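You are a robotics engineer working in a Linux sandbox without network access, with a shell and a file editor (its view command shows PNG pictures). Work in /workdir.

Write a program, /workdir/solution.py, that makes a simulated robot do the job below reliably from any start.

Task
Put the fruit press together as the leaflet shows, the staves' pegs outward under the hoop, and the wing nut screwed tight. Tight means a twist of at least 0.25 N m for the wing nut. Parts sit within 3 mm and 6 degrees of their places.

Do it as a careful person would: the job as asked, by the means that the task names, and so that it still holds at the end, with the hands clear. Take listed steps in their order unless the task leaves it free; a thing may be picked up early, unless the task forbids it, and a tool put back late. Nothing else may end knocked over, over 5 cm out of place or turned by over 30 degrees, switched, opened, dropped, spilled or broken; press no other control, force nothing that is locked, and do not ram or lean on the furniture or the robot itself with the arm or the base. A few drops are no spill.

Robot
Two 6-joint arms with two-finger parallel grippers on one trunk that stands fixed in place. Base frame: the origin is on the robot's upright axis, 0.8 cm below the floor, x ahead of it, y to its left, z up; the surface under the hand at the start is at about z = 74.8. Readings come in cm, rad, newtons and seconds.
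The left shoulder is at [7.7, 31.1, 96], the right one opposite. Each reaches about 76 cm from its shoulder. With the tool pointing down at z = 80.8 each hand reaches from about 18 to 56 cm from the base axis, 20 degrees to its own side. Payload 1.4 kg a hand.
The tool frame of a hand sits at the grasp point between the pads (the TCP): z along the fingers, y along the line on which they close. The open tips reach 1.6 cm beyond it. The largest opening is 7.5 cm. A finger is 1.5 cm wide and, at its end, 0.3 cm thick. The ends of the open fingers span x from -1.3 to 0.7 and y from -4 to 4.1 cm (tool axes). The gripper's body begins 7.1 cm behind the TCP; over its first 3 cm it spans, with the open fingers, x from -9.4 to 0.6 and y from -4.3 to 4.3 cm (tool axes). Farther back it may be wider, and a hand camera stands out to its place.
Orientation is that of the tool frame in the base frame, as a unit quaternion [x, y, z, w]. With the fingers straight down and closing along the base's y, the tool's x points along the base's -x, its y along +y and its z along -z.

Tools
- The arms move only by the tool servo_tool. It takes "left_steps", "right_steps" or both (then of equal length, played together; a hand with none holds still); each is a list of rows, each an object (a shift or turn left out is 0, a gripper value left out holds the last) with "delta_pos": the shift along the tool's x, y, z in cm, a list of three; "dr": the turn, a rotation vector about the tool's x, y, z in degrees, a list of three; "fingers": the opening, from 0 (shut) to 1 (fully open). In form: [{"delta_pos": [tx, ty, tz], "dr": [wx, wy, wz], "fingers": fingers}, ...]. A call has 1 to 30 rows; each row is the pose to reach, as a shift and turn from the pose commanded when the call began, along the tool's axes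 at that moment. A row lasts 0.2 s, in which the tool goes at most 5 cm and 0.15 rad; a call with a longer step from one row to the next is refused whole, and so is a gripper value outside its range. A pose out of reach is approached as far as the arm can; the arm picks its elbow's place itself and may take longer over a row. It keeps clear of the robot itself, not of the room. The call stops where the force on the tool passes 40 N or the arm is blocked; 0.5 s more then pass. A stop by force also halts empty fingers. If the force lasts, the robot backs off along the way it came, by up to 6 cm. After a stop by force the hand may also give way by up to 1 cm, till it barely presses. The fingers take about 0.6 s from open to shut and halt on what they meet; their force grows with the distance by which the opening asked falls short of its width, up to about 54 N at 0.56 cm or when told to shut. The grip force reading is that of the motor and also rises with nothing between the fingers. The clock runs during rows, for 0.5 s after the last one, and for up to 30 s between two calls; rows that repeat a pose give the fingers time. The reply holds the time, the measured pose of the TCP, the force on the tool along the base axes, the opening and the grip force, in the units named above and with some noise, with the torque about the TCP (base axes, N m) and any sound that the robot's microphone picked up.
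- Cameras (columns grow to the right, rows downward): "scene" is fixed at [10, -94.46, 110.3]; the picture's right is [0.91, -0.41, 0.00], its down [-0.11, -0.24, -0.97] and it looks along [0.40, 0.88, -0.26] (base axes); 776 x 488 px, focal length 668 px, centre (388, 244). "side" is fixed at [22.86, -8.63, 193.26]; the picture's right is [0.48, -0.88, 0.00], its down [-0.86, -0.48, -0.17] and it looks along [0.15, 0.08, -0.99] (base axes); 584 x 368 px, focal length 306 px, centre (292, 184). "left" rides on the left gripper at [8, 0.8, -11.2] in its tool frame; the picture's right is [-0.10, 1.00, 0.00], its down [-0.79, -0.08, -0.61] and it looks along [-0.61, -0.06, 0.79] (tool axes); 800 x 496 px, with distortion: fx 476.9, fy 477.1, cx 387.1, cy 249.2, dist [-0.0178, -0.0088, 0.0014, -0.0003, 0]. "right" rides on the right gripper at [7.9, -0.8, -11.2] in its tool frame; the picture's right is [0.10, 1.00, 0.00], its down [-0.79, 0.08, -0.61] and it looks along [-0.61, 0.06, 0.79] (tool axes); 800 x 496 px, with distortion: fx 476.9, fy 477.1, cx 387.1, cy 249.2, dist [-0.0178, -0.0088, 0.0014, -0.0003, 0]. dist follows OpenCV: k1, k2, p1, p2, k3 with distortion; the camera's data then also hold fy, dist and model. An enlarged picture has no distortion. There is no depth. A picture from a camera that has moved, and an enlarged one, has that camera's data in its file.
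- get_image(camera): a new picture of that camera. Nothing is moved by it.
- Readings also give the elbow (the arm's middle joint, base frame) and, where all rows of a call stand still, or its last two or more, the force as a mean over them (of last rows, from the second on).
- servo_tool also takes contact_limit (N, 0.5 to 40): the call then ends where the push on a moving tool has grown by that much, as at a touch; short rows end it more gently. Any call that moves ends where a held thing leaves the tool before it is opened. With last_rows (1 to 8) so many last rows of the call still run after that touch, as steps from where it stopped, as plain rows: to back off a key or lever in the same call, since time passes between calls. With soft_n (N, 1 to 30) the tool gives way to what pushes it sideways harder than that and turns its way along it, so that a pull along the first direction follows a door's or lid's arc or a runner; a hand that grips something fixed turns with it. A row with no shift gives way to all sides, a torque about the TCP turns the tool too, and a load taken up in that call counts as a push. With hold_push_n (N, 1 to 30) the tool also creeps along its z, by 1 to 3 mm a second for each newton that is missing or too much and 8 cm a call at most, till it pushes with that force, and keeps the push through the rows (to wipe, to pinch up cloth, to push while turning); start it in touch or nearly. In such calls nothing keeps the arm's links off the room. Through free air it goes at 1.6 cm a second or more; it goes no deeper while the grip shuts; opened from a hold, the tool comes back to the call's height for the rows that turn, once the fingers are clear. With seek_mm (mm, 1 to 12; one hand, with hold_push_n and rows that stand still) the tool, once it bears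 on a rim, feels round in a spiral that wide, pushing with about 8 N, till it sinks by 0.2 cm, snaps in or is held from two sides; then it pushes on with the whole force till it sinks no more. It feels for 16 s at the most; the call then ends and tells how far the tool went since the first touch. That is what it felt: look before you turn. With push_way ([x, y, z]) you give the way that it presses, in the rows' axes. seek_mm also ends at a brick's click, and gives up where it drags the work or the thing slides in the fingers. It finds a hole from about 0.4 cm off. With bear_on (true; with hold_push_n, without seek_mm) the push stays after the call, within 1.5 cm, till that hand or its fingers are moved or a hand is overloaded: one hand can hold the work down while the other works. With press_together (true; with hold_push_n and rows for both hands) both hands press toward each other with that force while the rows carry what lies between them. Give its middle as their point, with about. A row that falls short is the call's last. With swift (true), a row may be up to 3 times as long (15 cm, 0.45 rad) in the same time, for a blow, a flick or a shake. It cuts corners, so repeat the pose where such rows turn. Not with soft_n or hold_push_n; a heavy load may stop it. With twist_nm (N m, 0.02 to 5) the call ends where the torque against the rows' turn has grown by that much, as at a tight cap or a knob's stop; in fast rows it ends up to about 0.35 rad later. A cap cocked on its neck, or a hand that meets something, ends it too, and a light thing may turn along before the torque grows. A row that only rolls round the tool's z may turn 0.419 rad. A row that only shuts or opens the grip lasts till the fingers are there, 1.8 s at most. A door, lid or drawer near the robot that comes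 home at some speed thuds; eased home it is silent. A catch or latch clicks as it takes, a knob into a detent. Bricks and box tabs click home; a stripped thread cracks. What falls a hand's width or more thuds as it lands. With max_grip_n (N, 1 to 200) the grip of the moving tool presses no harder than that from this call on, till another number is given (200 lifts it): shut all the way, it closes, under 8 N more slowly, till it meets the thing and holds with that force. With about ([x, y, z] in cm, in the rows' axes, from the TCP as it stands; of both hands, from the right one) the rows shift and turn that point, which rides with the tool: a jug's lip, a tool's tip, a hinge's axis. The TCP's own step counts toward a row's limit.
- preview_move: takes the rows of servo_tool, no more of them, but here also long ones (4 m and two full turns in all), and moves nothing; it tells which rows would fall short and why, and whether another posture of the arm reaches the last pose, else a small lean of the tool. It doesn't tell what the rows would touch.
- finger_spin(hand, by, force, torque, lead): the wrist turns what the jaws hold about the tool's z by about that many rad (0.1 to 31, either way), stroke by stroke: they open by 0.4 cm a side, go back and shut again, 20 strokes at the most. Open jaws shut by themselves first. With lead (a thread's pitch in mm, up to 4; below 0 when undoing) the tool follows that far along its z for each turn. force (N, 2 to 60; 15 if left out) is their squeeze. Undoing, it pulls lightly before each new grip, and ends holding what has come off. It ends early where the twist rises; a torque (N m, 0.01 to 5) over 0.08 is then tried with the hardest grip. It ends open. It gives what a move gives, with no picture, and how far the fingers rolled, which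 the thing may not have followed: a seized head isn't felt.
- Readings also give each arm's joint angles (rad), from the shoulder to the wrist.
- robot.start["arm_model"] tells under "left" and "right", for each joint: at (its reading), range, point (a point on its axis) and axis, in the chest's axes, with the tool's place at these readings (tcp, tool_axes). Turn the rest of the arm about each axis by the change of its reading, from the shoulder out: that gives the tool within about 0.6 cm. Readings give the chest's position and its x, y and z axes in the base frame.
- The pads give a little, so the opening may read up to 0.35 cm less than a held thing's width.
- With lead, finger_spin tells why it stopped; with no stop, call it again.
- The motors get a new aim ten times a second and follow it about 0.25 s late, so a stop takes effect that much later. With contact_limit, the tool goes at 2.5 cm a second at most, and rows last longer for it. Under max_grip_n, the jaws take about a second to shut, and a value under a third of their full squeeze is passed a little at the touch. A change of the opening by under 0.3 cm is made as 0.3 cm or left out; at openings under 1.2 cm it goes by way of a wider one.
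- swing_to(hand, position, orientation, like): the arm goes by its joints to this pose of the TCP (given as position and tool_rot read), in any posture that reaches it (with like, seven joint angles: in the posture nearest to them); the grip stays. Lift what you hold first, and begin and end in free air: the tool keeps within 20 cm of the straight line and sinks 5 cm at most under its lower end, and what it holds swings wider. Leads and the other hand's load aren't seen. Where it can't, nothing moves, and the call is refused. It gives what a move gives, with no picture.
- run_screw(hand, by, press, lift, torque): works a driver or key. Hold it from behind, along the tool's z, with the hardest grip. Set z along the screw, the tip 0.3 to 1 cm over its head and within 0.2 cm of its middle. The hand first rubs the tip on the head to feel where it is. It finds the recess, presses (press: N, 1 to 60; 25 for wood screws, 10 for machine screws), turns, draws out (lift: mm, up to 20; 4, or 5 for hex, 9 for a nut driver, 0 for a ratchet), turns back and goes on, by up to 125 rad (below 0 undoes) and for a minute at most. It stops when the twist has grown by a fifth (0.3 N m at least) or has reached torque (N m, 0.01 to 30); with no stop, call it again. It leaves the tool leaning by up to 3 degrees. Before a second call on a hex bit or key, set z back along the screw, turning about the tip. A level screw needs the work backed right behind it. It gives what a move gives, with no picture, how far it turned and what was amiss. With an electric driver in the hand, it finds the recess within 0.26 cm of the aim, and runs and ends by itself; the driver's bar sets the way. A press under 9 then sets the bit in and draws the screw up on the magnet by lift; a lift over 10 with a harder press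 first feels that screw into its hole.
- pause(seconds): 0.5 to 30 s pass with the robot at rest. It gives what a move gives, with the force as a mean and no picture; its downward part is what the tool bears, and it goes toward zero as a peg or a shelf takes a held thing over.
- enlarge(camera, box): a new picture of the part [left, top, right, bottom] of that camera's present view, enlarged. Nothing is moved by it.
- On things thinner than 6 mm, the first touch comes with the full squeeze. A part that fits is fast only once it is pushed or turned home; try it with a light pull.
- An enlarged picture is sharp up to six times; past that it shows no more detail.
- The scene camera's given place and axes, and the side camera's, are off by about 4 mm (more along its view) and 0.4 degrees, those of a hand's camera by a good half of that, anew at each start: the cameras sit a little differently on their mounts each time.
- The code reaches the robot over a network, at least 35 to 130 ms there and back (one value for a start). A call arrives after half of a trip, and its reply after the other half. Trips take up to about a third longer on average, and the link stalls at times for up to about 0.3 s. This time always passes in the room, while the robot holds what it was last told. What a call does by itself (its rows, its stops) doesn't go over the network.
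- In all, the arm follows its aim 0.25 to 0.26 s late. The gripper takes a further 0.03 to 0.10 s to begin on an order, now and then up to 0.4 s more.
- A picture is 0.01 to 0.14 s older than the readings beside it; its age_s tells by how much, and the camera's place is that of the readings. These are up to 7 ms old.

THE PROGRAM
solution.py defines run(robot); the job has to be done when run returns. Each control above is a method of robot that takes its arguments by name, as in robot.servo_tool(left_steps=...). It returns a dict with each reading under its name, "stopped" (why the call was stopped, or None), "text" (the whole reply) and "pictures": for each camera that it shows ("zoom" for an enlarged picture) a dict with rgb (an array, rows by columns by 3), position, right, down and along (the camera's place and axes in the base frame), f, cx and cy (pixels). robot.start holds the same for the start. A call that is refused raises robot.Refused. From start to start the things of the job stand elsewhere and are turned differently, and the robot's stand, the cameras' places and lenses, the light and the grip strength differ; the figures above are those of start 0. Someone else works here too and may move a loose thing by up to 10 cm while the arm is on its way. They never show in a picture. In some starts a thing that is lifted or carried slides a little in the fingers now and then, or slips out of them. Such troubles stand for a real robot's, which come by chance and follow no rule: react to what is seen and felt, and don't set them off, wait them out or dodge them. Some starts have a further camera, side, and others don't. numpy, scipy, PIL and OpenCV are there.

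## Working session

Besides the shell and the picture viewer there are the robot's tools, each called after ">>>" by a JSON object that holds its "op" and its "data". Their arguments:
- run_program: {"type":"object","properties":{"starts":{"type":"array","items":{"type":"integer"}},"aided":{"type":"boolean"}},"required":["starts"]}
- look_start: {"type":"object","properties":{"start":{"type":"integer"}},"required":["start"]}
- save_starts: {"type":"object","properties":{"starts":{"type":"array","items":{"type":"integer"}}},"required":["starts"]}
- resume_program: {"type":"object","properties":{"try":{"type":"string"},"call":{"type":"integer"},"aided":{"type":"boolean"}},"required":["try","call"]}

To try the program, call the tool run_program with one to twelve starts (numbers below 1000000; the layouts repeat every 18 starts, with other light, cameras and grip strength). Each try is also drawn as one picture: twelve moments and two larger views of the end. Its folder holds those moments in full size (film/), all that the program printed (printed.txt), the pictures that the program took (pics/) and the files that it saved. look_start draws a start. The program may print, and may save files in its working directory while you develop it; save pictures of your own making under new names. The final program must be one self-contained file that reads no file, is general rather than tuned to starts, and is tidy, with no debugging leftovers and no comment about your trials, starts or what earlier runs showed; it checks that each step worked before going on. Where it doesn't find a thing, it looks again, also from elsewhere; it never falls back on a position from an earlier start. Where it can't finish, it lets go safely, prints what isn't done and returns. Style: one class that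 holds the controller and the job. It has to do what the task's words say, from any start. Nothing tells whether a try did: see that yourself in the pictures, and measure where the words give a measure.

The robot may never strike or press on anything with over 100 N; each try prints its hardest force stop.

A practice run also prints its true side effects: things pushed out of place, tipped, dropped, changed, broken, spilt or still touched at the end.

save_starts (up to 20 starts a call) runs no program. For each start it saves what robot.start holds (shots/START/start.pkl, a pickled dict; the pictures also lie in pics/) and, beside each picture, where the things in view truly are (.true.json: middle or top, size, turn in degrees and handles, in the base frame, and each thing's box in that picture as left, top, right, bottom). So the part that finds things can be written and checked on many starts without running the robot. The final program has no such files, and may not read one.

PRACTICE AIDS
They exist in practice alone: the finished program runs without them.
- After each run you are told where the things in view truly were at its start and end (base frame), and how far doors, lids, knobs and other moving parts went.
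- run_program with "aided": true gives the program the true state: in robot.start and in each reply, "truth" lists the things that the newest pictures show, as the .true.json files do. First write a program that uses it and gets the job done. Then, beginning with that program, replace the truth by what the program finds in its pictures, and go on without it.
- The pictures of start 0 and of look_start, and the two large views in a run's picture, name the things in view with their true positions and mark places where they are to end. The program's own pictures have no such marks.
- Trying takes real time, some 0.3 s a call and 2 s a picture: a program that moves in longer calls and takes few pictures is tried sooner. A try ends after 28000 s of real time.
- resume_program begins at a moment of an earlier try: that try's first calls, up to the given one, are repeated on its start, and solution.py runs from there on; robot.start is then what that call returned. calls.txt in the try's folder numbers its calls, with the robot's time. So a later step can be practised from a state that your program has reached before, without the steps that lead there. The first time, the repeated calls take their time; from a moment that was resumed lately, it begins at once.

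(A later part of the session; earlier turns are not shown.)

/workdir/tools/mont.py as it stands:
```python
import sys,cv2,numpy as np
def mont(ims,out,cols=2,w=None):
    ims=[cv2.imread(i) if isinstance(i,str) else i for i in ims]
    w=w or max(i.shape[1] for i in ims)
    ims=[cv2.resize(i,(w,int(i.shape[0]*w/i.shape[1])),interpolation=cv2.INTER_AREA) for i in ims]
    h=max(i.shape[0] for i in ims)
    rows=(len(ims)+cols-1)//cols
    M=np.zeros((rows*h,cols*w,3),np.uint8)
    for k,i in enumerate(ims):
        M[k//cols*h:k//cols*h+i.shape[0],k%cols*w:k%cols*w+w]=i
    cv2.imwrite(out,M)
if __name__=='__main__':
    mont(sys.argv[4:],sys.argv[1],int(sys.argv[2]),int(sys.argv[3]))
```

>>> {"op": "run_program", "data": {"starts": [36,38,39,41,44,45,47,49,51,52,53,50]}}

```text
start 36: the program ran to its end; ended at 112 s after 60 calls; force stops 0; side effects: none; picture: runs/022_start36/film.png
truly, at the start (base frame, cm): press pan middle [45.4, -2.7, 82.3], turned 3.0 degrees; oak stave middle [47.9, 25.9, 79.8], turned -79.0 degrees; oak stave middle [32.5, 25.3, 79.8], turned -13.0 degrees; oak stave middle [67.3, 15.9, 79.8], turned 139.0 degrees; oak stave middle [56.7, 14.4, 79.8], turned 73.0 degrees; oak stave middle [31.4, 13.0, 79.8], turned -87.0 degrees; oak stave middle [43.1, 31.0, 80.2], turned -87.0 degrees; oak stave middle [34.9, 47.2, 79.8], turned -78.0 degrees; oak stave middle [44.2, 46.2, 79.8], turned -19.0 degrees; steel hoop middle [71.3, 30.6, 75.6], turned -83.0 degrees; half plate middle [38.7, -21.2, 76.6], turned 130.0 degrees; beech block middle [77.1, -32.5, 76.8], turned 91.0 degrees; half plate middle [34.0, -38.0, 76.6], turned 112.0 degrees; beech block middle [46.3, -34.9, 76.8], turned 174.0 degrees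; drilled block middle [51.2, -22.6, 76.6], turned 41.0 degrees; iron disc middle [64.3, -45.9, 75.4], turned 90.0 degrees
truly, at the end (base frame, cm): press pan middle [45.4, -2.7, 82.3], turned 3.0 degrees; oak stave middle [47.9, 25.9, 79.8], turned -79.0 degrees; oak stave middle [32.5, 25.3, 79.8], turned -13.0 degrees; oak stave middle [67.3, 15.9, 79.8], turned 139.0 degrees; oak stave middle [56.7, 14.4, 79.8], turned 73.0 degrees; oak stave middle [31.4, 13.0, 79.8], turned -87.0 degrees; oak stave middle [43.1, 31.0, 80.2], turned -87.0 degrees; oak stave middle [34.9, 47.2, 79.8], turned -78.0 degrees; oak stave middle [44.2, 46.2, 79.8], turned -19.0 degrees; steel hoop middle [71.3, 30.6, 75.6], turned -83.0 degrees; half plate middle [38.7, -21.2, 76.6], turned 130.0 degrees; beech block middle [77.1, -32.5, 76.8], turned 91.0 degrees; half plate middle [34.0, -38.0, 76.6], turned 112.0 degrees; beech block middle [46.3, -34.9, 76.8], turned 174.0 degrees; drilled block middle [51.2, -22.6, 76.6], turned 41.0 degrees; iron disc middle [64.3, -45.9, 75.4], turned 90.0 degrees
[111|60|61] lost []
[111|60|61] END real 255 cpu 40

start 38: the program ran to its end; ended at 113 s after 59 calls; force stops 0; side effects: none; picture: runs/022_start38/film.png
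truly, at the start (base frame, cm): press pan middle [44.9, -10.8, 80.9], turned -92.0 degrees; oak stave middle [47.5, 6.6, 78.4], turned -147.0 degrees; oak stave middle [26.2, 30.8, 78.4], turned -123.0 degrees; oak stave middle [33.7, 38.2, 78.4], turned 146.0 degrees; oak stave middle [29.9, -9.2, 78.4], turned 25.0 degrees; oak stave middle [28.0, 20.0, 78.4], turned 51.0 degrees; oak stave middle [46.7, 36.9, 78.4], turned -79.0 degrees; oak stave middle [29.7, 2.3, 78.4], turned -152.0 degrees; oak stave middle [58.0, 9.1, 78.4], turned 26.0 degrees; steel hoop middle [57.5, 24.2, 74.2], turned -86.0 degrees; half plate middle [29.9, -40.8, 75.2], turned -22.0 degrees; beech block middle [52.6, -46.6, 75.4], turned 84.0 degrees; half plate middle [30.1, -55.2, 75.2], turned 106.0 degrees; beech block middle [59.7, -18.3, 75.4], turned -23.0 degrees; drilled block middle [41.2, -54.6, 75.2], turned -34.0 degrees; iron disc middle [43.4, -30.4, 74.0], turned 128.0 degrees
truly, at the end (base frame, cm): press pan middle [44.9, -10.8, 80.9], turned -92.0 degrees; oak stave middle [47.5, 6.6, 78.4], turned -147.0 degrees; oak stave middle [26.2, 30.8, 78.4], turned -123.0 degrees; oak stave middle [33.7, 38.2, 78.4], turned 146.0 degrees; oak stave middle [29.9, -9.2, 78.4], turned 25.0 degrees; oak stave middle [28.0, 20.0, 78.4], turned 51.0 degrees; oak stave middle [46.7, 36.9, 78.4], turned -79.0 degrees; oak stave middle [29.7, 2.3, 78.4], turned -152.0 degrees; oak stave middle [58.0, 9.1, 78.4], turned 26.0 degrees; steel hoop middle [57.5, 24.2, 74.2], turned -86.0 degrees; half plate middle [29.9, -40.8, 75.2], turned -22.0 degrees; beech block middle [52.6, -46.6, 75.4], turned 84.0 degrees; half plate middle [30.1, -55.2, 75.2], turned 106.0 degrees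; beech block middle [59.7, -18.3, 75.4], turned -23.0 degrees; drilled block middle [41.2, -54.6, 75.2], turned -34.0 degrees; iron disc middle [43.4, -30.4, 74.0], turned 128.0 degrees
[111|59|61] lost []
[111|59|61] END real 252 cpu 38

start 39: the program ran to its end; ended at 127 s after 64 calls; force stops 0; side effects: none; picture: runs/022_start39/film.png
truly, at the start (base frame, cm): press pan middle [47.8, 4.8, 81.5], turned -92.0 degrees; oak stave middle [59.7, 52.4, 79.0], turned 10.0 degrees; oak stave middle [30.1, 53.8, 79.0], turned -41.0 degrees; oak stave middle [30.1, -3.5, 79.0], turned -10.0 degrees; oak stave middle [29.5, 10.6, 79.0], turned -139.0 degrees; oak stave middle [41.8, 44.5, 79.4], turned -92.0 degrees; oak stave middle [39.4, 52.6, 79.0], turned 94.0 degrees; oak stave middle [67.7, 4.9, 79.0], turned -100.0 degrees; oak stave middle [28.2, 23.6, 79.0], turned 161.0 degrees; steel hoop middle [59.9, 33.8, 74.8], turned -32.0 degrees; half plate middle [41.8, -14.1, 75.8], turned 51.0 degrees; beech block middle [52.5, -34.4, 76.0], turned 170.0 degrees; half plate middle [35.4, -37.3, 75.8], turned 48.0 degrees; beech block middle [54.8, -10.6, 76.0], turned 166.0 degrees; drilled block middle [64.4, -23.9, 75.8], turned 15.0 degrees; iron disc middle [66.5, -13.1, 74.6], turned -132.0 degrees
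truly, at the end (base frame, cm): press pan middle [47.8, 4.8, 81.5], turned -92.0 degrees; oak stave middle [59.7, 52.4, 79.0], turned 10.0 degrees; oak stave middle [30.1, 53.8, 79.0], turned -41.0 degrees; oak stave middle [30.1, -3.5, 79.0], turned -10.0 degrees; oak stave middle [29.5, 10.6, 79.0], turned -139.0 degrees; oak stave middle [41.8, 44.5, 79.4], turned -92.0 degrees; oak stave middle [39.4, 52.6, 79.0], turned 94.0 degrees; oak stave middle [67.7, 4.9, 79.0], turned -100.0 degrees; oak stave middle [28.2, 23.6, 79.0], turned 161.0 degrees; steel hoop middle [59.9, 33.8, 74.8], turned -32.0 degrees; half plate middle [41.8, -14.1, 75.8], turned 51.0 degrees; beech block middle [52.5, -34.4, 76.0], turned 170.0 degrees; half plate middle [35.4, -37.3, 75.8], turned 48.0 degrees; beech block middle [54.8, -10.6, 76.0], turned 166.0 degrees; drilled block middle [64.4, -23.9, 75.8], turned 15.0 degrees; iron disc middle [66.5, -13.1, 74.6], turned -132.0 degrees
[126|64|62] lost []
[126|64|62] END real 276 cpu 42

start 41: the program ran to its end; ended at 122 s after 63 calls; force stops 0; side effects: none; picture: runs/022_start41/film.png
truly, at the start (base frame, cm): press pan middle [47.2, -8.0, 81.2], turned -82.0 degrees; oak stave middle [29.2, 40.3, 78.7], turned -7.0 degrees; oak stave middle [30.3, 0.0, 78.7], turned -64.0 degrees; oak stave middle [28.2, 6.2, 78.7], turned -90.0 degrees; oak stave middle [23.3, 30.6, 78.7], turned 121.0 degrees; oak stave middle [51.8, 35.3, 78.7], turned 21.0 degrees; oak stave middle [24.3, 13.4, 78.7], turned 151.0 degrees; oak stave middle [53.8, 5.8, 78.7], turned 21.0 degrees; oak stave middle [31.4, -16.6, 78.7], turned -81.0 degrees; steel hoop middle [53.5, 20.4, 74.5], turned -95.0 degrees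; half plate middle [37.5, -28.7, 75.5], turned 64.0 degrees; beech block middle [48.9, -37.5, 75.7], turned -25.0 degrees; half plate middle [33.9, -42.0, 75.5], turned 73.0 degrees; beech block middle [42.7, -53.7, 75.7], turned 27.0 degrees; drilled block middle [53.6, -24.2, 75.5], turned -6.0 degrees; iron disc middle [64.0, -25.9, 74.3], turned -103.0 degrees
truly, at the end (base frame, cm): press pan middle [47.2, -8.0, 81.2], turned -82.0 degrees; oak stave middle [29.2, 40.3, 78.7], turned -7.0 degrees; oak stave middle [30.3, 0.0, 78.7], turned -64.0 degrees; oak stave middle [28.2, 6.2, 78.7], turned -90.0 degrees; oak stave middle [23.3, 30.6, 78.7], turned 121.0 degrees; oak stave middle [51.8, 35.3, 78.7], turned 21.0 degrees; oak stave middle [24.3, 13.4, 78.7], turned 151.0 degrees; oak stave middle [53.8, 5.8, 78.7], turned 21.0 degrees; oak stave middle [31.4, -16.6, 78.7], turned -81.0 degrees; steel hoop middle [53.5, 20.4, 74.5], turned -95.0 degrees; half plate middle [37.5, -28.7, 75.5], turned 64.0 degrees; beech block middle [48.9, -37.5, 75.7], turned -25.0 degrees; half plate middle [33.9, -42.0, 75.5], turned 73.0 degrees; beech block middle [42.7, -53.7, 75.7], turned 27.0 degrees; drilled block middle [53.6, -24.2, 75.5], turned -6.0 degrees; iron disc middle [64.0, -25.9, 74.3], turned -103.0 degrees
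[120|63|63] lost ['hoop', 'half plate', 'beech block', 'stave']
[120|63|63] END real 317 cpu 57

start 44: the program ran to its end; ended at 110 s after 59 calls; force stops 0; side effects: none; picture: runs/022_start44/film.png
truly, at the start (base frame, cm): press pan middle [46.3, 0.9, 80.6], turned -87.0 degrees; oak stave middle [56.7, 16.9, 78.1], turned -84.0 degrees; oak stave middle [66.1, 25.1, 78.1], turned -40.0 degrees; oak stave middle [28.9, 29.1, 78.1], turned 109.0 degrees; oak stave middle [30.8, 8.3, 78.1], turned 173.0 degrees; oak stave middle [47.4, 15.9, 78.1], turned -40.0 degrees; oak stave middle [72.1, 31.0, 78.1], turned -96.0 degrees; oak stave middle [34.1, 51.1, 78.1], turned 154.0 degrees; oak stave middle [38.8, 17.7, 78.1], turned 163.0 degrees; steel hoop middle [49.3, 37.2, 73.9], turned 110.0 degrees; half plate middle [28.1, -2.2, 74.9], turned 131.0 degrees; beech block middle [39.6, -18.9, 75.1], turned 168.0 degrees; half plate middle [38.3, -34.8, 74.9], turned -87.0 degrees; beech block middle [61.6, -2.4, 75.1], turned 2.0 degrees; drilled block middle [52.9, -18.3, 74.9], turned -71.0 degrees; iron disc middle [58.4, -37.6, 73.7], turned 8.0 degrees
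truly, at the end (base frame, cm): press pan middle [46.3, 0.9, 80.6], turned -87.0 degrees; oak stave middle [56.7, 16.9, 78.1], turned -84.0 degrees; oak stave middle [66.1, 25.1, 78.1], turned -40.0 degrees; oak stave middle [28.9, 29.1, 78.1], turned 109.0 degrees; oak stave middle [30.8, 8.3, 78.1], turned 173.0 degrees; oak stave middle [47.4, 15.9, 78.1], turned -40.0 degrees; oak stave middle [72.1, 31.0, 78.1], turned -96.0 degrees; oak stave middle [34.1, 51.1, 78.1], turned 154.0 degrees; oak stave middle [38.8, 17.7, 78.1], turned 163.0 degrees; steel hoop middle [49.3, 37.2, 73.9], turned 110.0 degrees; half plate middle [28.1, -2.2, 74.9], turned 131.0 degrees; beech block middle [39.6, -18.9, 75.1], turned 168.0 degrees; half plate middle [38.3, -34.8, 74.9], turned -87.0 degrees; beech block middle [61.6, -2.4, 75.1], turned 2.0 degrees; drilled block middle [52.9, -18.3, 74.9], turned -71.0 degrees; iron disc middle [58.4, -37.6, 73.7], turned 8.0 degrees
[108|59|61] lost []
[108|59|61] END real 284 cpu 43

start 45: the program ran to its end; ended at 116 s after 61 calls; force stops 0; side effects: none; picture: runs/022_start45/film.png
truly, at the start (base frame, cm): press pan middle [47.6, -7.5, 80.6], turned -82.0 degrees; oak stave middle [27.6, 2.1, 78.1], turned 81.0 degrees; oak stave middle [56.0, 7.6, 78.1], turned -1.0 degrees; oak stave middle [57.5, 18.6, 78.1], turned 90.0 degrees; oak stave middle [47.9, 15.2, 78.1], turned 88.0 degrees; oak stave middle [40.2, 43.4, 78.1], turned -146.0 degrees; oak stave middle [25.0, 36.6, 78.1], turned -161.0 degrees; oak stave middle [26.7, 8.5, 78.1], turned 37.0 degrees; oak stave middle [41.0, 37.8, 78.1], turned -36.0 degrees; steel hoop middle [54.0, 33.9, 73.9], turned 101.0 degrees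; half plate middle [31.4, -28.4, 74.9], turned 107.0 degrees; beech block middle [40.1, -30.7, 75.1], turned 170.0 degrees; half plate middle [43.3, -50.5, 74.9], turned -45.0 degrees; beech block middle [29.1, -10.6, 75.1], turned -161.0 degrees; drilled block middle [51.4, -24.3, 74.9], turned 180.0 degrees; iron disc middle [56.9, -33.3, 73.7], turned 15.0 degrees
truly, at the end (base frame, cm): press pan middle [47.6, -7.5, 80.6], turned -82.0 degrees; oak stave middle [27.6, 2.1, 78.1], turned 81.0 degrees; oak stave middle [56.0, 7.6, 78.1], turned -1.0 degrees; oak stave middle [57.5, 18.6, 78.1], turned 90.0 degrees; oak stave middle [47.9, 15.2, 78.1], turned 88.0 degrees; oak stave middle [40.2, 43.4, 78.1], turned -146.0 degrees; oak stave middle [25.0, 36.6, 78.1], turned -161.0 degrees; oak stave middle [26.7, 8.5, 78.1], turned 37.0 degrees; oak stave middle [41.0, 37.8, 78.1], turned -36.0 degrees; steel hoop middle [54.0, 33.9, 73.9], turned 101.0 degrees; half plate middle [31.4, -28.4, 74.9], turned 107.0 degrees; beech block middle [40.1, -30.7, 75.1], turned 170.0 degrees; half plate middle [43.3, -50.5, 74.9], turned -45.0 degrees; beech block middle [29.1, -10.6, 75.1], turned -161.0 degrees; drilled block middle [51.4, -24.3, 74.9], turned 180.0 degrees; iron disc middle [56.9, -33.3, 73.7], turned 15.0 degrees
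[115|61|62] lost []
[115|61|62] END real 278 cpu 43

start 47: the program ran to its end; ended at 111 s after 60 calls; force stops 0; side effects: none; picture: runs/022_start47/film.png
truly, at the start (base frame, cm): press pan middle [47.1, -8.6, 81.1], turned -11.0 degrees; oak stave middle [28.4, 40.1, 78.6], turned 54.0 degrees; oak stave middle [67.3, 4.6, 78.6], turned -93.0 degrees; oak stave middle [31.0, 7.0, 78.6], turned -38.0 degrees; oak stave middle [49.6, 46.0, 78.6], turned -85.0 degrees; oak stave middle [44.0, 42.9, 78.6], turned 109.0 degrees; oak stave middle [27.6, 33.0, 78.6], turned -44.0 degrees; oak stave middle [36.6, 49.0, 78.6], turned 166.0 degrees; oak stave middle [62.4, 0.6, 78.6], turned 122.0 degrees; steel hoop middle [57.3, 26.5, 74.4], turned -179.0 degrees; half plate middle [45.2, -32.2, 75.4], turned 3.0 degrees; beech block middle [70.4, -9.4, 75.6], turned 153.0 degrees; half plate middle [34.1, -36.0, 75.4], turned 91.0 degrees; beech block middle [43.8, -54.6, 75.6], turned -100.0 degrees; drilled block middle [72.6, -25.5, 75.4], turned 89.0 degrees; iron disc middle [66.3, -44.9, 74.2], turned -149.0 degrees
truly, at the end (base frame, cm): press pan middle [47.1, -8.6, 81.1], turned -11.0 degrees; oak stave middle [28.4, 40.1, 78.6], turned 54.0 degrees; oak stave middle [67.3, 4.6, 78.6], turned -93.0 degrees; oak stave middle [31.0, 7.0, 78.6], turned -38.0 degrees; oak stave middle [49.6, 46.0, 78.6], turned -85.0 degrees; oak stave middle [44.0, 42.9, 78.6], turned 109.0 degrees; oak stave middle [27.6, 33.0, 78.6], turned -44.0 degrees; oak stave middle [36.6, 49.0, 78.6], turned 166.0 degrees; oak stave middle [62.4, 0.6, 78.6], turned 122.0 degrees; steel hoop middle [57.3, 26.5, 74.4], turned -179.0 degrees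; half plate middle [45.2, -32.2, 75.4], turned 3.0 degrees; beech block middle [70.4, -9.4, 75.6], turned 153.0 degrees; half plate middle [34.1, -36.0, 75.4], turned 91.0 degrees; beech block middle [43.8, -54.6, 75.6], turned -100.0 degrees; drilled block middle [72.6, -25.5, 75.4], turned 89.0 degrees; iron disc middle [66.3, -44.9, 74.2], turned -149.0 degrees
[109|60|61] lost []
[109|60|61] END real 259 cpu 38

start 49: the program ran to its end; ended at 114 s after 61 calls; force stops 0; side effects: none; picture: runs/022_start49/film.png
truly, at the start (base frame, cm): press pan middle [49.5, 9.2, 81.9], turned -87.0 degrees; oak stave middle [28.6, 31.6, 79.4], turned 177.0 degrees; oak stave middle [46.5, 31.4, 79.4], turned -55.0 degrees; oak stave middle [39.3, 22.6, 79.4], turned -85.0 degrees; oak stave middle [34.4, 9.6, 79.4], turned 28.0 degrees; oak stave middle [56.4, 25.2, 79.4], turned -92.0 degrees; oak stave middle [49.9, 22.9, 79.4], turned -53.0 degrees; oak stave middle [45.3, 48.5, 79.4], turned 75.0 degrees; oak stave middle [27.4, 37.3, 79.4], turned -70.0 degrees; steel hoop middle [64.5, 42.9, 75.2], turned 52.0 degrees; half plate middle [34.0, -1.2, 76.2], turned 77.0 degrees; beech block middle [67.1, -9.1, 76.4], turned -147.0 degrees; half plate middle [70.0, -31.3, 76.2], turned -42.0 degrees; beech block middle [37.7, -13.7, 76.4], turned 58.0 degrees; drilled block middle [39.0, -29.4, 76.2], turned -79.0 degrees; iron disc middle [46.5, -17.9, 75.0], turned 5.0 degrees
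truly, at the end (base frame, cm): press pan middle [47.0, 3.8, 81.9], turned -87.0 degrees; oak stave middle [28.6, 31.6, 79.4], turned 177.0 degrees; oak stave middle [46.5, 31.4, 79.4], turned -55.0 degrees; oak stave middle [39.3, 22.6, 79.4], turned -85.0 degrees; oak stave middle [34.4, 9.6, 79.4], turned 28.0 degrees; oak stave middle [56.4, 25.2, 79.4], turned -92.0 degrees; oak stave middle [49.9, 22.9, 79.4], turned -53.0 degrees; oak stave middle [45.3, 48.5, 79.4], turned 75.0 degrees; oak stave middle [27.4, 37.3, 79.4], turned -70.0 degrees; steel hoop middle [64.5, 42.9, 75.2], turned 52.0 degrees; half plate middle [34.0, -1.2, 76.2], turned 77.0 degrees; beech block middle [67.1, -9.1, 76.4], turned -147.0 degrees; half plate middle [70.0, -31.3, 76.2], turned -42.0 degrees; beech block middle [37.7, -13.7, 76.4], turned 58.0 degrees; drilled block middle [39.0, -29.4, 76.2], turned -79.0 degrees; iron disc middle [46.5, -17.9, 75.0], turned 5.0 degrees
[112|61|62] lost []
[112|61|62] END real 266 cpu 39

start 51: the program ran to its end; ended at 114 s after 60 calls; force stops 0; side effects: none; picture: runs/022_start51/film.png
truly, at the start (base frame, cm): press pan middle [54.5, -0.3, 81.5], turned -159.0 degrees; oak stave middle [27.0, 43.3, 79.0], turned 80.0 degrees; oak stave middle [30.2, 17.0, 79.0], turned 173.0 degrees; oak stave middle [32.8, 4.4, 79.0], turned -18.0 degrees; oak stave middle [33.6, -7.7, 79.0], turned -79.0 degrees; oak stave middle [46.5, 50.4, 79.0], turned 164.0 degrees; oak stave middle [34.6, 46.3, 79.0], turned -143.0 degrees; oak stave middle [48.8, 44.6, 79.0], turned -168.0 degrees; oak stave middle [34.7, 11.3, 79.0], turned 8.0 degrees; steel hoop middle [59.9, 27.8, 74.8], turned -72.0 degrees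; half plate middle [45.8, -21.1, 75.8], turned 131.0 degrees; beech block middle [34.0, -18.1, 76.0], turned 23.0 degrees; half plate middle [34.1, -36.7, 75.8], turned -103.0 degrees; beech block middle [43.4, -33.3, 76.0], turned 138.0 degrees; drilled block middle [65.0, -40.7, 75.8], turned -162.0 degrees; iron disc middle [65.2, -29.7, 74.6], turned -17.0 degrees
truly, at the end (base frame, cm): press pan middle [54.5, -0.3, 81.5], turned -159.0 degrees; oak stave middle [27.0, 43.3, 79.0], turned 80.0 degrees; oak stave middle [30.2, 17.0, 79.0], turned 173.0 degrees; oak stave middle [32.8, 4.4, 79.0], turned -18.0 degrees; oak stave middle [33.6, -7.7, 79.0], turned -79.0 degrees; oak stave middle [46.5, 50.4, 79.0], turned 164.0 degrees; oak stave middle [34.6, 46.3, 79.0], turned -143.0 degrees; oak stave middle [48.8, 44.6, 79.0], turned -168.0 degrees; oak stave middle [34.7, 11.3, 79.0], turned 8.0 degrees; steel hoop middle [59.9, 27.8, 74.8], turned -72.0 degrees; half plate middle [45.8, -21.1, 75.8], turned 131.0 degrees; beech block middle [34.0, -18.1, 76.0], turned 23.0 degrees; half plate middle [34.1, -36.7, 75.8], turned -103.0 degrees; beech block middle [43.4, -33.3, 76.0], turned 138.0 degrees; drilled block middle [65.0, -40.7, 75.8], turned -162.0 degrees; iron disc middle [65.2, -29.7, 74.6], turned -17.0 degrees
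[113|60|64] lost ['hoop', 'disc', 'half plate', 'half plate', 'beech block', 'stave']
[113|60|64] END real 288 cpu 52

start 52: the program ran to its end; ended at 112 s after 60 calls; force stops 0; side effects: none; picture: runs/022_start52/film.png
truly, at the start (base frame, cm): press pan middle [50.6, -6.2, 81.7], turned -85.0 degrees; oak stave middle [33.3, 40.4, 79.2], turned -80.0 degrees; oak stave middle [31.7, 13.9, 79.2], turned 15.0 degrees; oak stave middle [29.9, 22.4, 79.2], turned 115.0 degrees; oak stave middle [34.3, -0.3, 79.2], turned -137.0 degrees; oak stave middle [40.8, 32.4, 79.6], turned -85.0 degrees; oak stave middle [58.5, 8.6, 79.2], turned 106.0 degrees; oak stave middle [44.7, 6.9, 79.2], turned 0.0 degrees; oak stave middle [32.0, 5.8, 79.2], turned -35.0 degrees; steel hoop middle [65.9, 25.5, 75.0], turned 90.0 degrees; half plate middle [37.1, -25.8, 76.0], turned 174.0 degrees; beech block middle [48.1, -22.2, 76.2], turned -152.0 degrees; half plate middle [44.9, -48.8, 76.0], turned 133.0 degrees; beech block middle [63.8, -33.4, 76.2], turned -178.0 degrees; drilled block middle [44.5, -35.1, 76.0], turned -9.0 degrees; iron disc middle [56.7, -21.6, 74.8], turned 13.0 degrees
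truly, at the end (base frame, cm): press pan middle [50.6, -6.2, 81.7], turned -85.0 degrees; oak stave middle [33.3, 40.4, 79.2], turned -80.0 degrees; oak stave middle [31.7, 13.9, 79.2], turned 15.0 degrees; oak stave middle [29.9, 22.4, 79.2], turned 115.0 degrees; oak stave middle [34.3, -0.3, 79.2], turned -137.0 degrees; oak stave middle [40.8, 32.4, 79.6], turned -85.0 degrees; oak stave middle [58.5, 8.6, 79.2], turned 106.0 degrees; oak stave middle [44.7, 6.9, 79.2], turned 0.0 degrees; oak stave middle [32.0, 5.8, 79.2], turned -35.0 degrees; steel hoop middle [65.9, 25.5, 75.0], turned 90.0 degrees; half plate middle [37.1, -25.8, 76.0], turned 174.0 degrees; beech block middle [48.1, -22.2, 76.2], turned -152.0 degrees; half plate middle [44.9, -48.8, 76.0], turned 133.0 degrees; beech block middle [63.8, -33.4, 76.2], turned -178.0 degrees; drilled block middle [44.5, -35.1, 76.0], turned -9.0 degrees; iron disc middle [56.7, -21.6, 74.8], turned 13.0 degrees
[111|60|61] lost []
[111|60|61] END real 300 cpu 49

start 53: the program ran to its end; ended at 106 s after 58 calls; force stops 0; side effects: none; picture: runs/022_start53/film.png
truly, at the start (base frame, cm): press pan middle [49.0, 15.9, 81.8], turned -85.0 degrees; oak stave middle [30.9, 55.5, 79.3], turned -123.0 degrees; oak stave middle [38.8, 59.1, 79.3], turned -147.0 degrees; oak stave middle [29.3, 35.2, 79.3], turned 137.0 degrees; oak stave middle [26.8, 41.7, 79.3], turned -39.0 degrees; oak stave middle [50.5, 36.0, 79.3], turned 158.0 degrees; oak stave middle [48.0, 53.0, 79.3], turned -77.0 degrees; oak stave middle [49.9, 45.6, 79.3], turned -45.0 degrees; oak stave middle [30.4, 16.2, 79.3], turned 3.0 degrees; steel hoop middle [63.8, 47.3, 75.1], turned 113.0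 degrees; half plate middle [50.7, -15.9, 76.2], turned 81.0 degrees; beech block middle [44.0, -0.3, 76.3], turned -175.0 degrees; half plate middle [40.6, -19.4, 76.2], turned 95.0 degrees; beech block middle [55.5, 0.6, 76.3], turned -107.0 degrees; drilled block middle [66.7, -9.3, 76.1], turned 99.0 degrees; iron disc middle [74.5, -30.8, 74.9], turned -167.0 degrees
truly, at the end (base frame, cm): press pan middle [49.0, 15.9, 81.8], turned -85.0 degrees; oak stave middle [30.9, 55.5, 79.3], turned -123.0 degrees; oak stave middle [38.8, 59.1, 79.3], turned -147.0 degrees; oak stave middle [29.3, 35.2, 79.3], turned 137.0 degrees; oak stave middle [26.8, 41.7, 79.3], turned -39.0 degrees; oak stave middle [50.5, 36.0, 79.3], turned 158.0 degrees; oak stave middle [48.0, 53.0, 79.3], turned -77.0 degrees; oak stave middle [49.9, 45.6, 79.3], turned -45.0 degrees; oak stave middle [30.4, 16.2, 79.3], turned 3.0 degrees; steel hoop middle [63.8, 47.3, 75.1], turned 113.0 degrees; half plate middle [50.7, -15.9, 76.2], turned 81.0 degrees; beech block middle [44.0, -0.3, 76.3], turned -175.0 degrees; half plate middle [40.6, -19.4, 76.2], turned 95.0 degrees; beech block middle [55.5, 0.6, 76.3], turned -107.0 degrees; drilled block middle [66.7, -9.3, 76.1], turned 99.0 degrees; iron disc middle [74.5, -30.8, 74.9], turned -167.0 degrees
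[105|58|61] lost []
[105|58|61] END real 203 cpu 35

start 50: the program ran to its end; ended at 107 s after 59 calls; force stops 0; side effects: none; picture: runs/022_start50/film.png
truly, at the start (base frame, cm): press pan middle [42.1, 5.0, 80.5], turned 100.0 degrees; oak stave middle [33.5, 49.0, 78.0], turned 178.0 degrees; oak stave middle [40.3, 19.3, 78.0], turned 51.0 degrees; oak stave middle [39.3, 50.9, 78.0], turned 63.0 degrees; oak stave middle [24.7, 18.8, 78.0], turned -25.0 degrees; oak stave middle [23.0, 39.0, 78.0], turned -89.0 degrees; oak stave middle [35.6, 35.9, 78.4], turned -83.0 degrees; oak stave middle [58.1, 7.2, 78.0], turned -8.0 degrees; oak stave middle [27.4, 48.6, 78.0], turned -166.0 degrees; steel hoop middle [50.2, 37.2, 73.8], turned 95.0 degrees; half plate middle [34.0, -19.1, 74.8], turned 95.0 degrees; beech block middle [59.2, -24.4, 75.0], turned -12.0 degrees; half plate middle [48.7, -28.7, 74.8], turned -31.0 degrees; beech block middle [55.8, -38.2, 75.0], turned -113.0 degrees; drilled block middle [45.1, -41.4, 74.8], turned 29.0 degrees; iron disc middle [59.6, -12.1, 73.6], turned -99.0 degrees
truly, at the end (base frame, cm): press pan middle [42.1, 5.0, 80.5], turned 100.0 degrees; oak stave middle [33.5, 49.0, 78.0], turned 178.0 degrees; oak stave middle [40.3, 19.3, 78.0], turned 51.0 degrees; oak stave middle [39.3, 50.9, 78.0], turned 63.0 degrees; oak stave middle [24.7, 18.8, 78.0], turned -25.0 degrees; oak stave middle [23.0, 39.0, 78.0], turned -89.0 degrees; oak stave middle [35.6, 35.9, 78.4], turned -83.0 degrees; oak stave middle [58.1, 7.2, 78.0], turned -8.0 degrees; oak stave middle [27.4, 48.6, 78.0], turned -166.0 degrees; steel hoop middle [50.2, 37.2, 73.8], turned 95.0 degrees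; half plate middle [34.0, -19.1, 74.8], turned 95.0 degrees; beech block middle [59.2, -24.4, 75.0], turned -12.0 degrees; half plate middle [48.7, -28.7, 74.8], turned -31.0 degrees; beech block middle [55.8, -38.2, 75.0], turned -113.0 degrees; drilled block middle [45.1, -41.4, 74.8], turned 29.0 degrees; iron disc middle [59.6, -12.1, 73.6], turned -99.0 degrees
[106|59|61] lost []
[106|59|61] END real 281 cpu 44
```

```bash
cd /workdir && for s in 41 51 49; do echo == $s; grep "fits\|turn pan\|guess pan" runs/022_start$s/log.txt | awk '/guess/{c++; if(c>1) next} !/guess/{c=0} {print}' | head -42 | sed 's/ *fits \[(.pan., / /; s/)\]//; s/|[0-9]*|/|/' | cut -c1-110 | tr '\n' ';'; echo; done; python3 tools/mont.py tmp/b.jpg 4 400 runs/022_start41/dbg/00{1,2,3,4}.jpg runs/022_start51/dbg/00{1,2,3,4}.jpg
```

```text
== 41
[0|0]   guess pan [49.7 -8.2 -0.4] -81 [ 0. -0.  1.] 0.69 0.17;[0|0]   turn pan [0.17 0.17 0.16 0.16 0.16 0.14 0.15 0.14 0.15 0.15 0.16 0.16 0.16 0.16 0.15 0.15];[0|0]   guess pan [50.1 -6.7 -0.9] -44 [-0.  0.  1.] 0.66 0.16;[0|0] 0.7, 0.49;[10|1] 0.37, 0.5;[10|2]   guess pan [47.4 -6.2 -0.6] 54 [0.  0.1 1. ] 0.79 0.21;[10|2]   turn pan [0.22 0.08 0.22 0.05 0.22 0.05 0.22 0.14 0.22 0.14 0.23 0.06 0.23 0.07 0.22 0.05];[10|2]   guess pan [47.3 -6.3 -0.5] 144 [ 0.1 -0.   1. ] 0.73 0.18;[10|2] 0.83, 0.47;[10|3]   turn pan [0.23 0.05 0.22 0.05 0.21 0.05 0.22 0.06 0.22 0.05 0.21 0.04 0.21 0.05 0.22 0.05];[17|3] 0.79, 0.53;[19|4] 0.76, 0.55;[26|5] 0.79, 0.53;[29|6] 0.73, 0.51;[41|7] 0.79, 0.51;[46|8]    fits [];[49|9]    fits [];[53|10]    fits [];[56|11] 0.81, 0.18;[60|12]    fits [];[64|13] 0.8, 0.18;[70|14] 0.28, 0.5;[70|15]   guess pan [47.6 -6.1 -1.2] -78 [-0.1 -0.   1. ] 0.75 0.17;[70|15]   turn pan [0.17 0.04 0.16 0.11 0.16 0.03 0.16 0.03 0.17 0.04 0.16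 0.03 0.17 0.04 0.16 0.03];[70|15]   guess pan [48.  -3.2  0. ] -29 [ 0. -0.  1.] 0.29 -0.02;[70|15] 0.76, 0.42;[76|16] 0.84, 0.51;[80|17] 0.82, 0.57;[82|18] 0.84, 0.5;[87|19] 0.81, 0.5;[90|20] 0.72, 0.33;[95|21] 0.77, 0.21;[99|22]    fits [];[102|23]    fits [];[107|24] 0.67, 0.1;[112|25]    fits [];[118|26] 0.8, 0.31;[120|27] 0.84, 0.47;[120|28] 0.79, 0.45;[120|29] 0.86, 0.44;[120|30] 0.82, 0.61;[120|31]    fits [];
== 51
[0|0]   guess pan [54.3 -2.2  0.1] 156 [-0.  0.  1.] 0.69 0.19;[0|0]   turn pan [0.18 0.14 0.2  0.14 0.18 0.13 0.18 0.13 0.19 0.15 0.2  0.16 0.18 0.14 0.19 0.14];[0|0]   guess pan [54.1 -1.  -0.6] -113 [-0. -0.  1.] 0.69 0.18;[0|0] 0.72, 0.54;[9|1] 0.33, 0.53;[9|2]   guess pan [55.9  0.7  0.7] -25 [0.  0.1 1. ] 0.78 0.22;[9|2]   turn pan [0.22 0.05 0.22 0.07 0.22 0.05 0.22 0.05 0.22 0.05 0.24 0.06 0.22 0.05 0.22 0.05];[9|2]   guess pan [55.9  0.6  0.9] 110 [ 0.  -0.1  1. ] 0.76 0.22;[9|2] 0.79, 0.53;[9|3]   turn pan [0.24 0.06 0.22 0.05 0.23 0.06 0.23 0.06 0.23 0.06 0.23 0.06 0.22 0.06 0.22 0.06];[16|3] 0.78, 0.5;[19|4] 0.81, 0.48;[25|5] 0.81, 0.48;[28|6] 0.72, 0.57;[33|7] 0.72, 0.49;[37|8]    fits [];[41|9]    fits [];[44|10]    fits [];[49|11] 0.75, 0.27;[53|12]    fits [];[56|13] 0.79, 0.3;[62|14] 0.38, 0.5;[62|15]   guess pan [54.9  2.   0.1] -68 [-0. -0.  1.] 0.3 -0.02;[62|15] 0.41, 0.5;[67|16] 0.49, 0.5;[67|17]   guess pan [52.1  1.6 -0.5] 86 [-0. -0.  1.] 0.29 -0.02;[67|17] 0.49, 0.5;[72|18] 0.85, 0.54;[74|19] 0.82, 0.52;[77|20] 0.77, 0.51;[82|21] 0.85, 0.26;[86|22] 0.81, 0.29;[89|23] 0.58, 0.21;[93|24]    fits [];[97|25] 0.69, 0.38;[102|26]    fits [];[106|27] 0.76, 0.19;[113|28] 0.87, 0.5;[113|29] 0.87, 0.16;[113|30] 0.83, 0.26;[113|31] 0.88, 0.6;[113|32] 0.9, 0.08;
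== 49
[0|0]   guess pan [52.6 11.1 -0.4] -104 [-0.  0.  1.] 0.66 0.18;[0|0]   turn pan [0.17 0.19 0.17 0.16 0.17 0.17 0.15 0.15 0.16 0.16 0.17 0.16 0.17 0.16 0.16 0.15];[0|0]   guess pan [52.   9.6  0.2] 141 [ 0. -0.  1.] 0.66 0.17;[0|0] 0.69, 0.55;[7|1] 0.88, 0.44;[7|2]   turn pan [0.23 0.07 0.23 0.08 0.22 0.06 0.22 0.08 0.23 0.06 0.22 0.07 0.22 0.06 0.23 0.06];[11|2] 0.12, 0.52;[11|3]   guess pan [49.   3.7  0. ] -87 [ 0. -0.  1.] 0.88 0.18;[11|3]   turn pan [0.18 0.05 0.17 0.05 0.17 0.05 0.17 0.05 0.17 0.13 0.16 0.04 0.16 0.05 0.16 0.05];[11|3]   guess pan [49.   3.7  0.1] 93 [-0.  0.  1.] 0.84 0.17;[11|3] 0.89, 0.35;[17|4] 0.81, 0.49;[19|5] 0.84, 0.46;[25|6] 0.84, 0.46;[31|7] 0.82, 0.5;[35|8]    fits [];[38|9]    fits [];[42|10]    fits [];[46|11] 0.86, 0.09;[50|12]    fits [];[56|13] 0.83, 0.29;[62|14] 0.84, 0.51;[66|15] 0.84, 0.52;[69|16] 0.87, 0.51;[72|17] 0.82, 0.49;[77|18] 0.84, 0.48;[81|19] 0.79, 0.5;[86|20]    fits [];[89|21]    fits [];[93|22]    fits [];[97|23] 0.81, 0.23;[101|24] 0.56, 0.02;[105|25] 0.83, 0.26;[112|26] 0.85, 0.47;[112|27] 0.81, 0.44;[112|28] 0.89, 0.39;[112|29] 0.7, 0.62;[112|30] 0.52, 0.03;[112|31] 0.86, 0.02;[112|32]   turn pan [1.15 0.42 1.07 0.42 1.07 0.62 1.06 0.37 1.07 0.4  1.06 0.39 1.06 0.39 1.06 0.43];[7|32] 0.12, 0.38;[11|33] 0.89, 0.34;
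```

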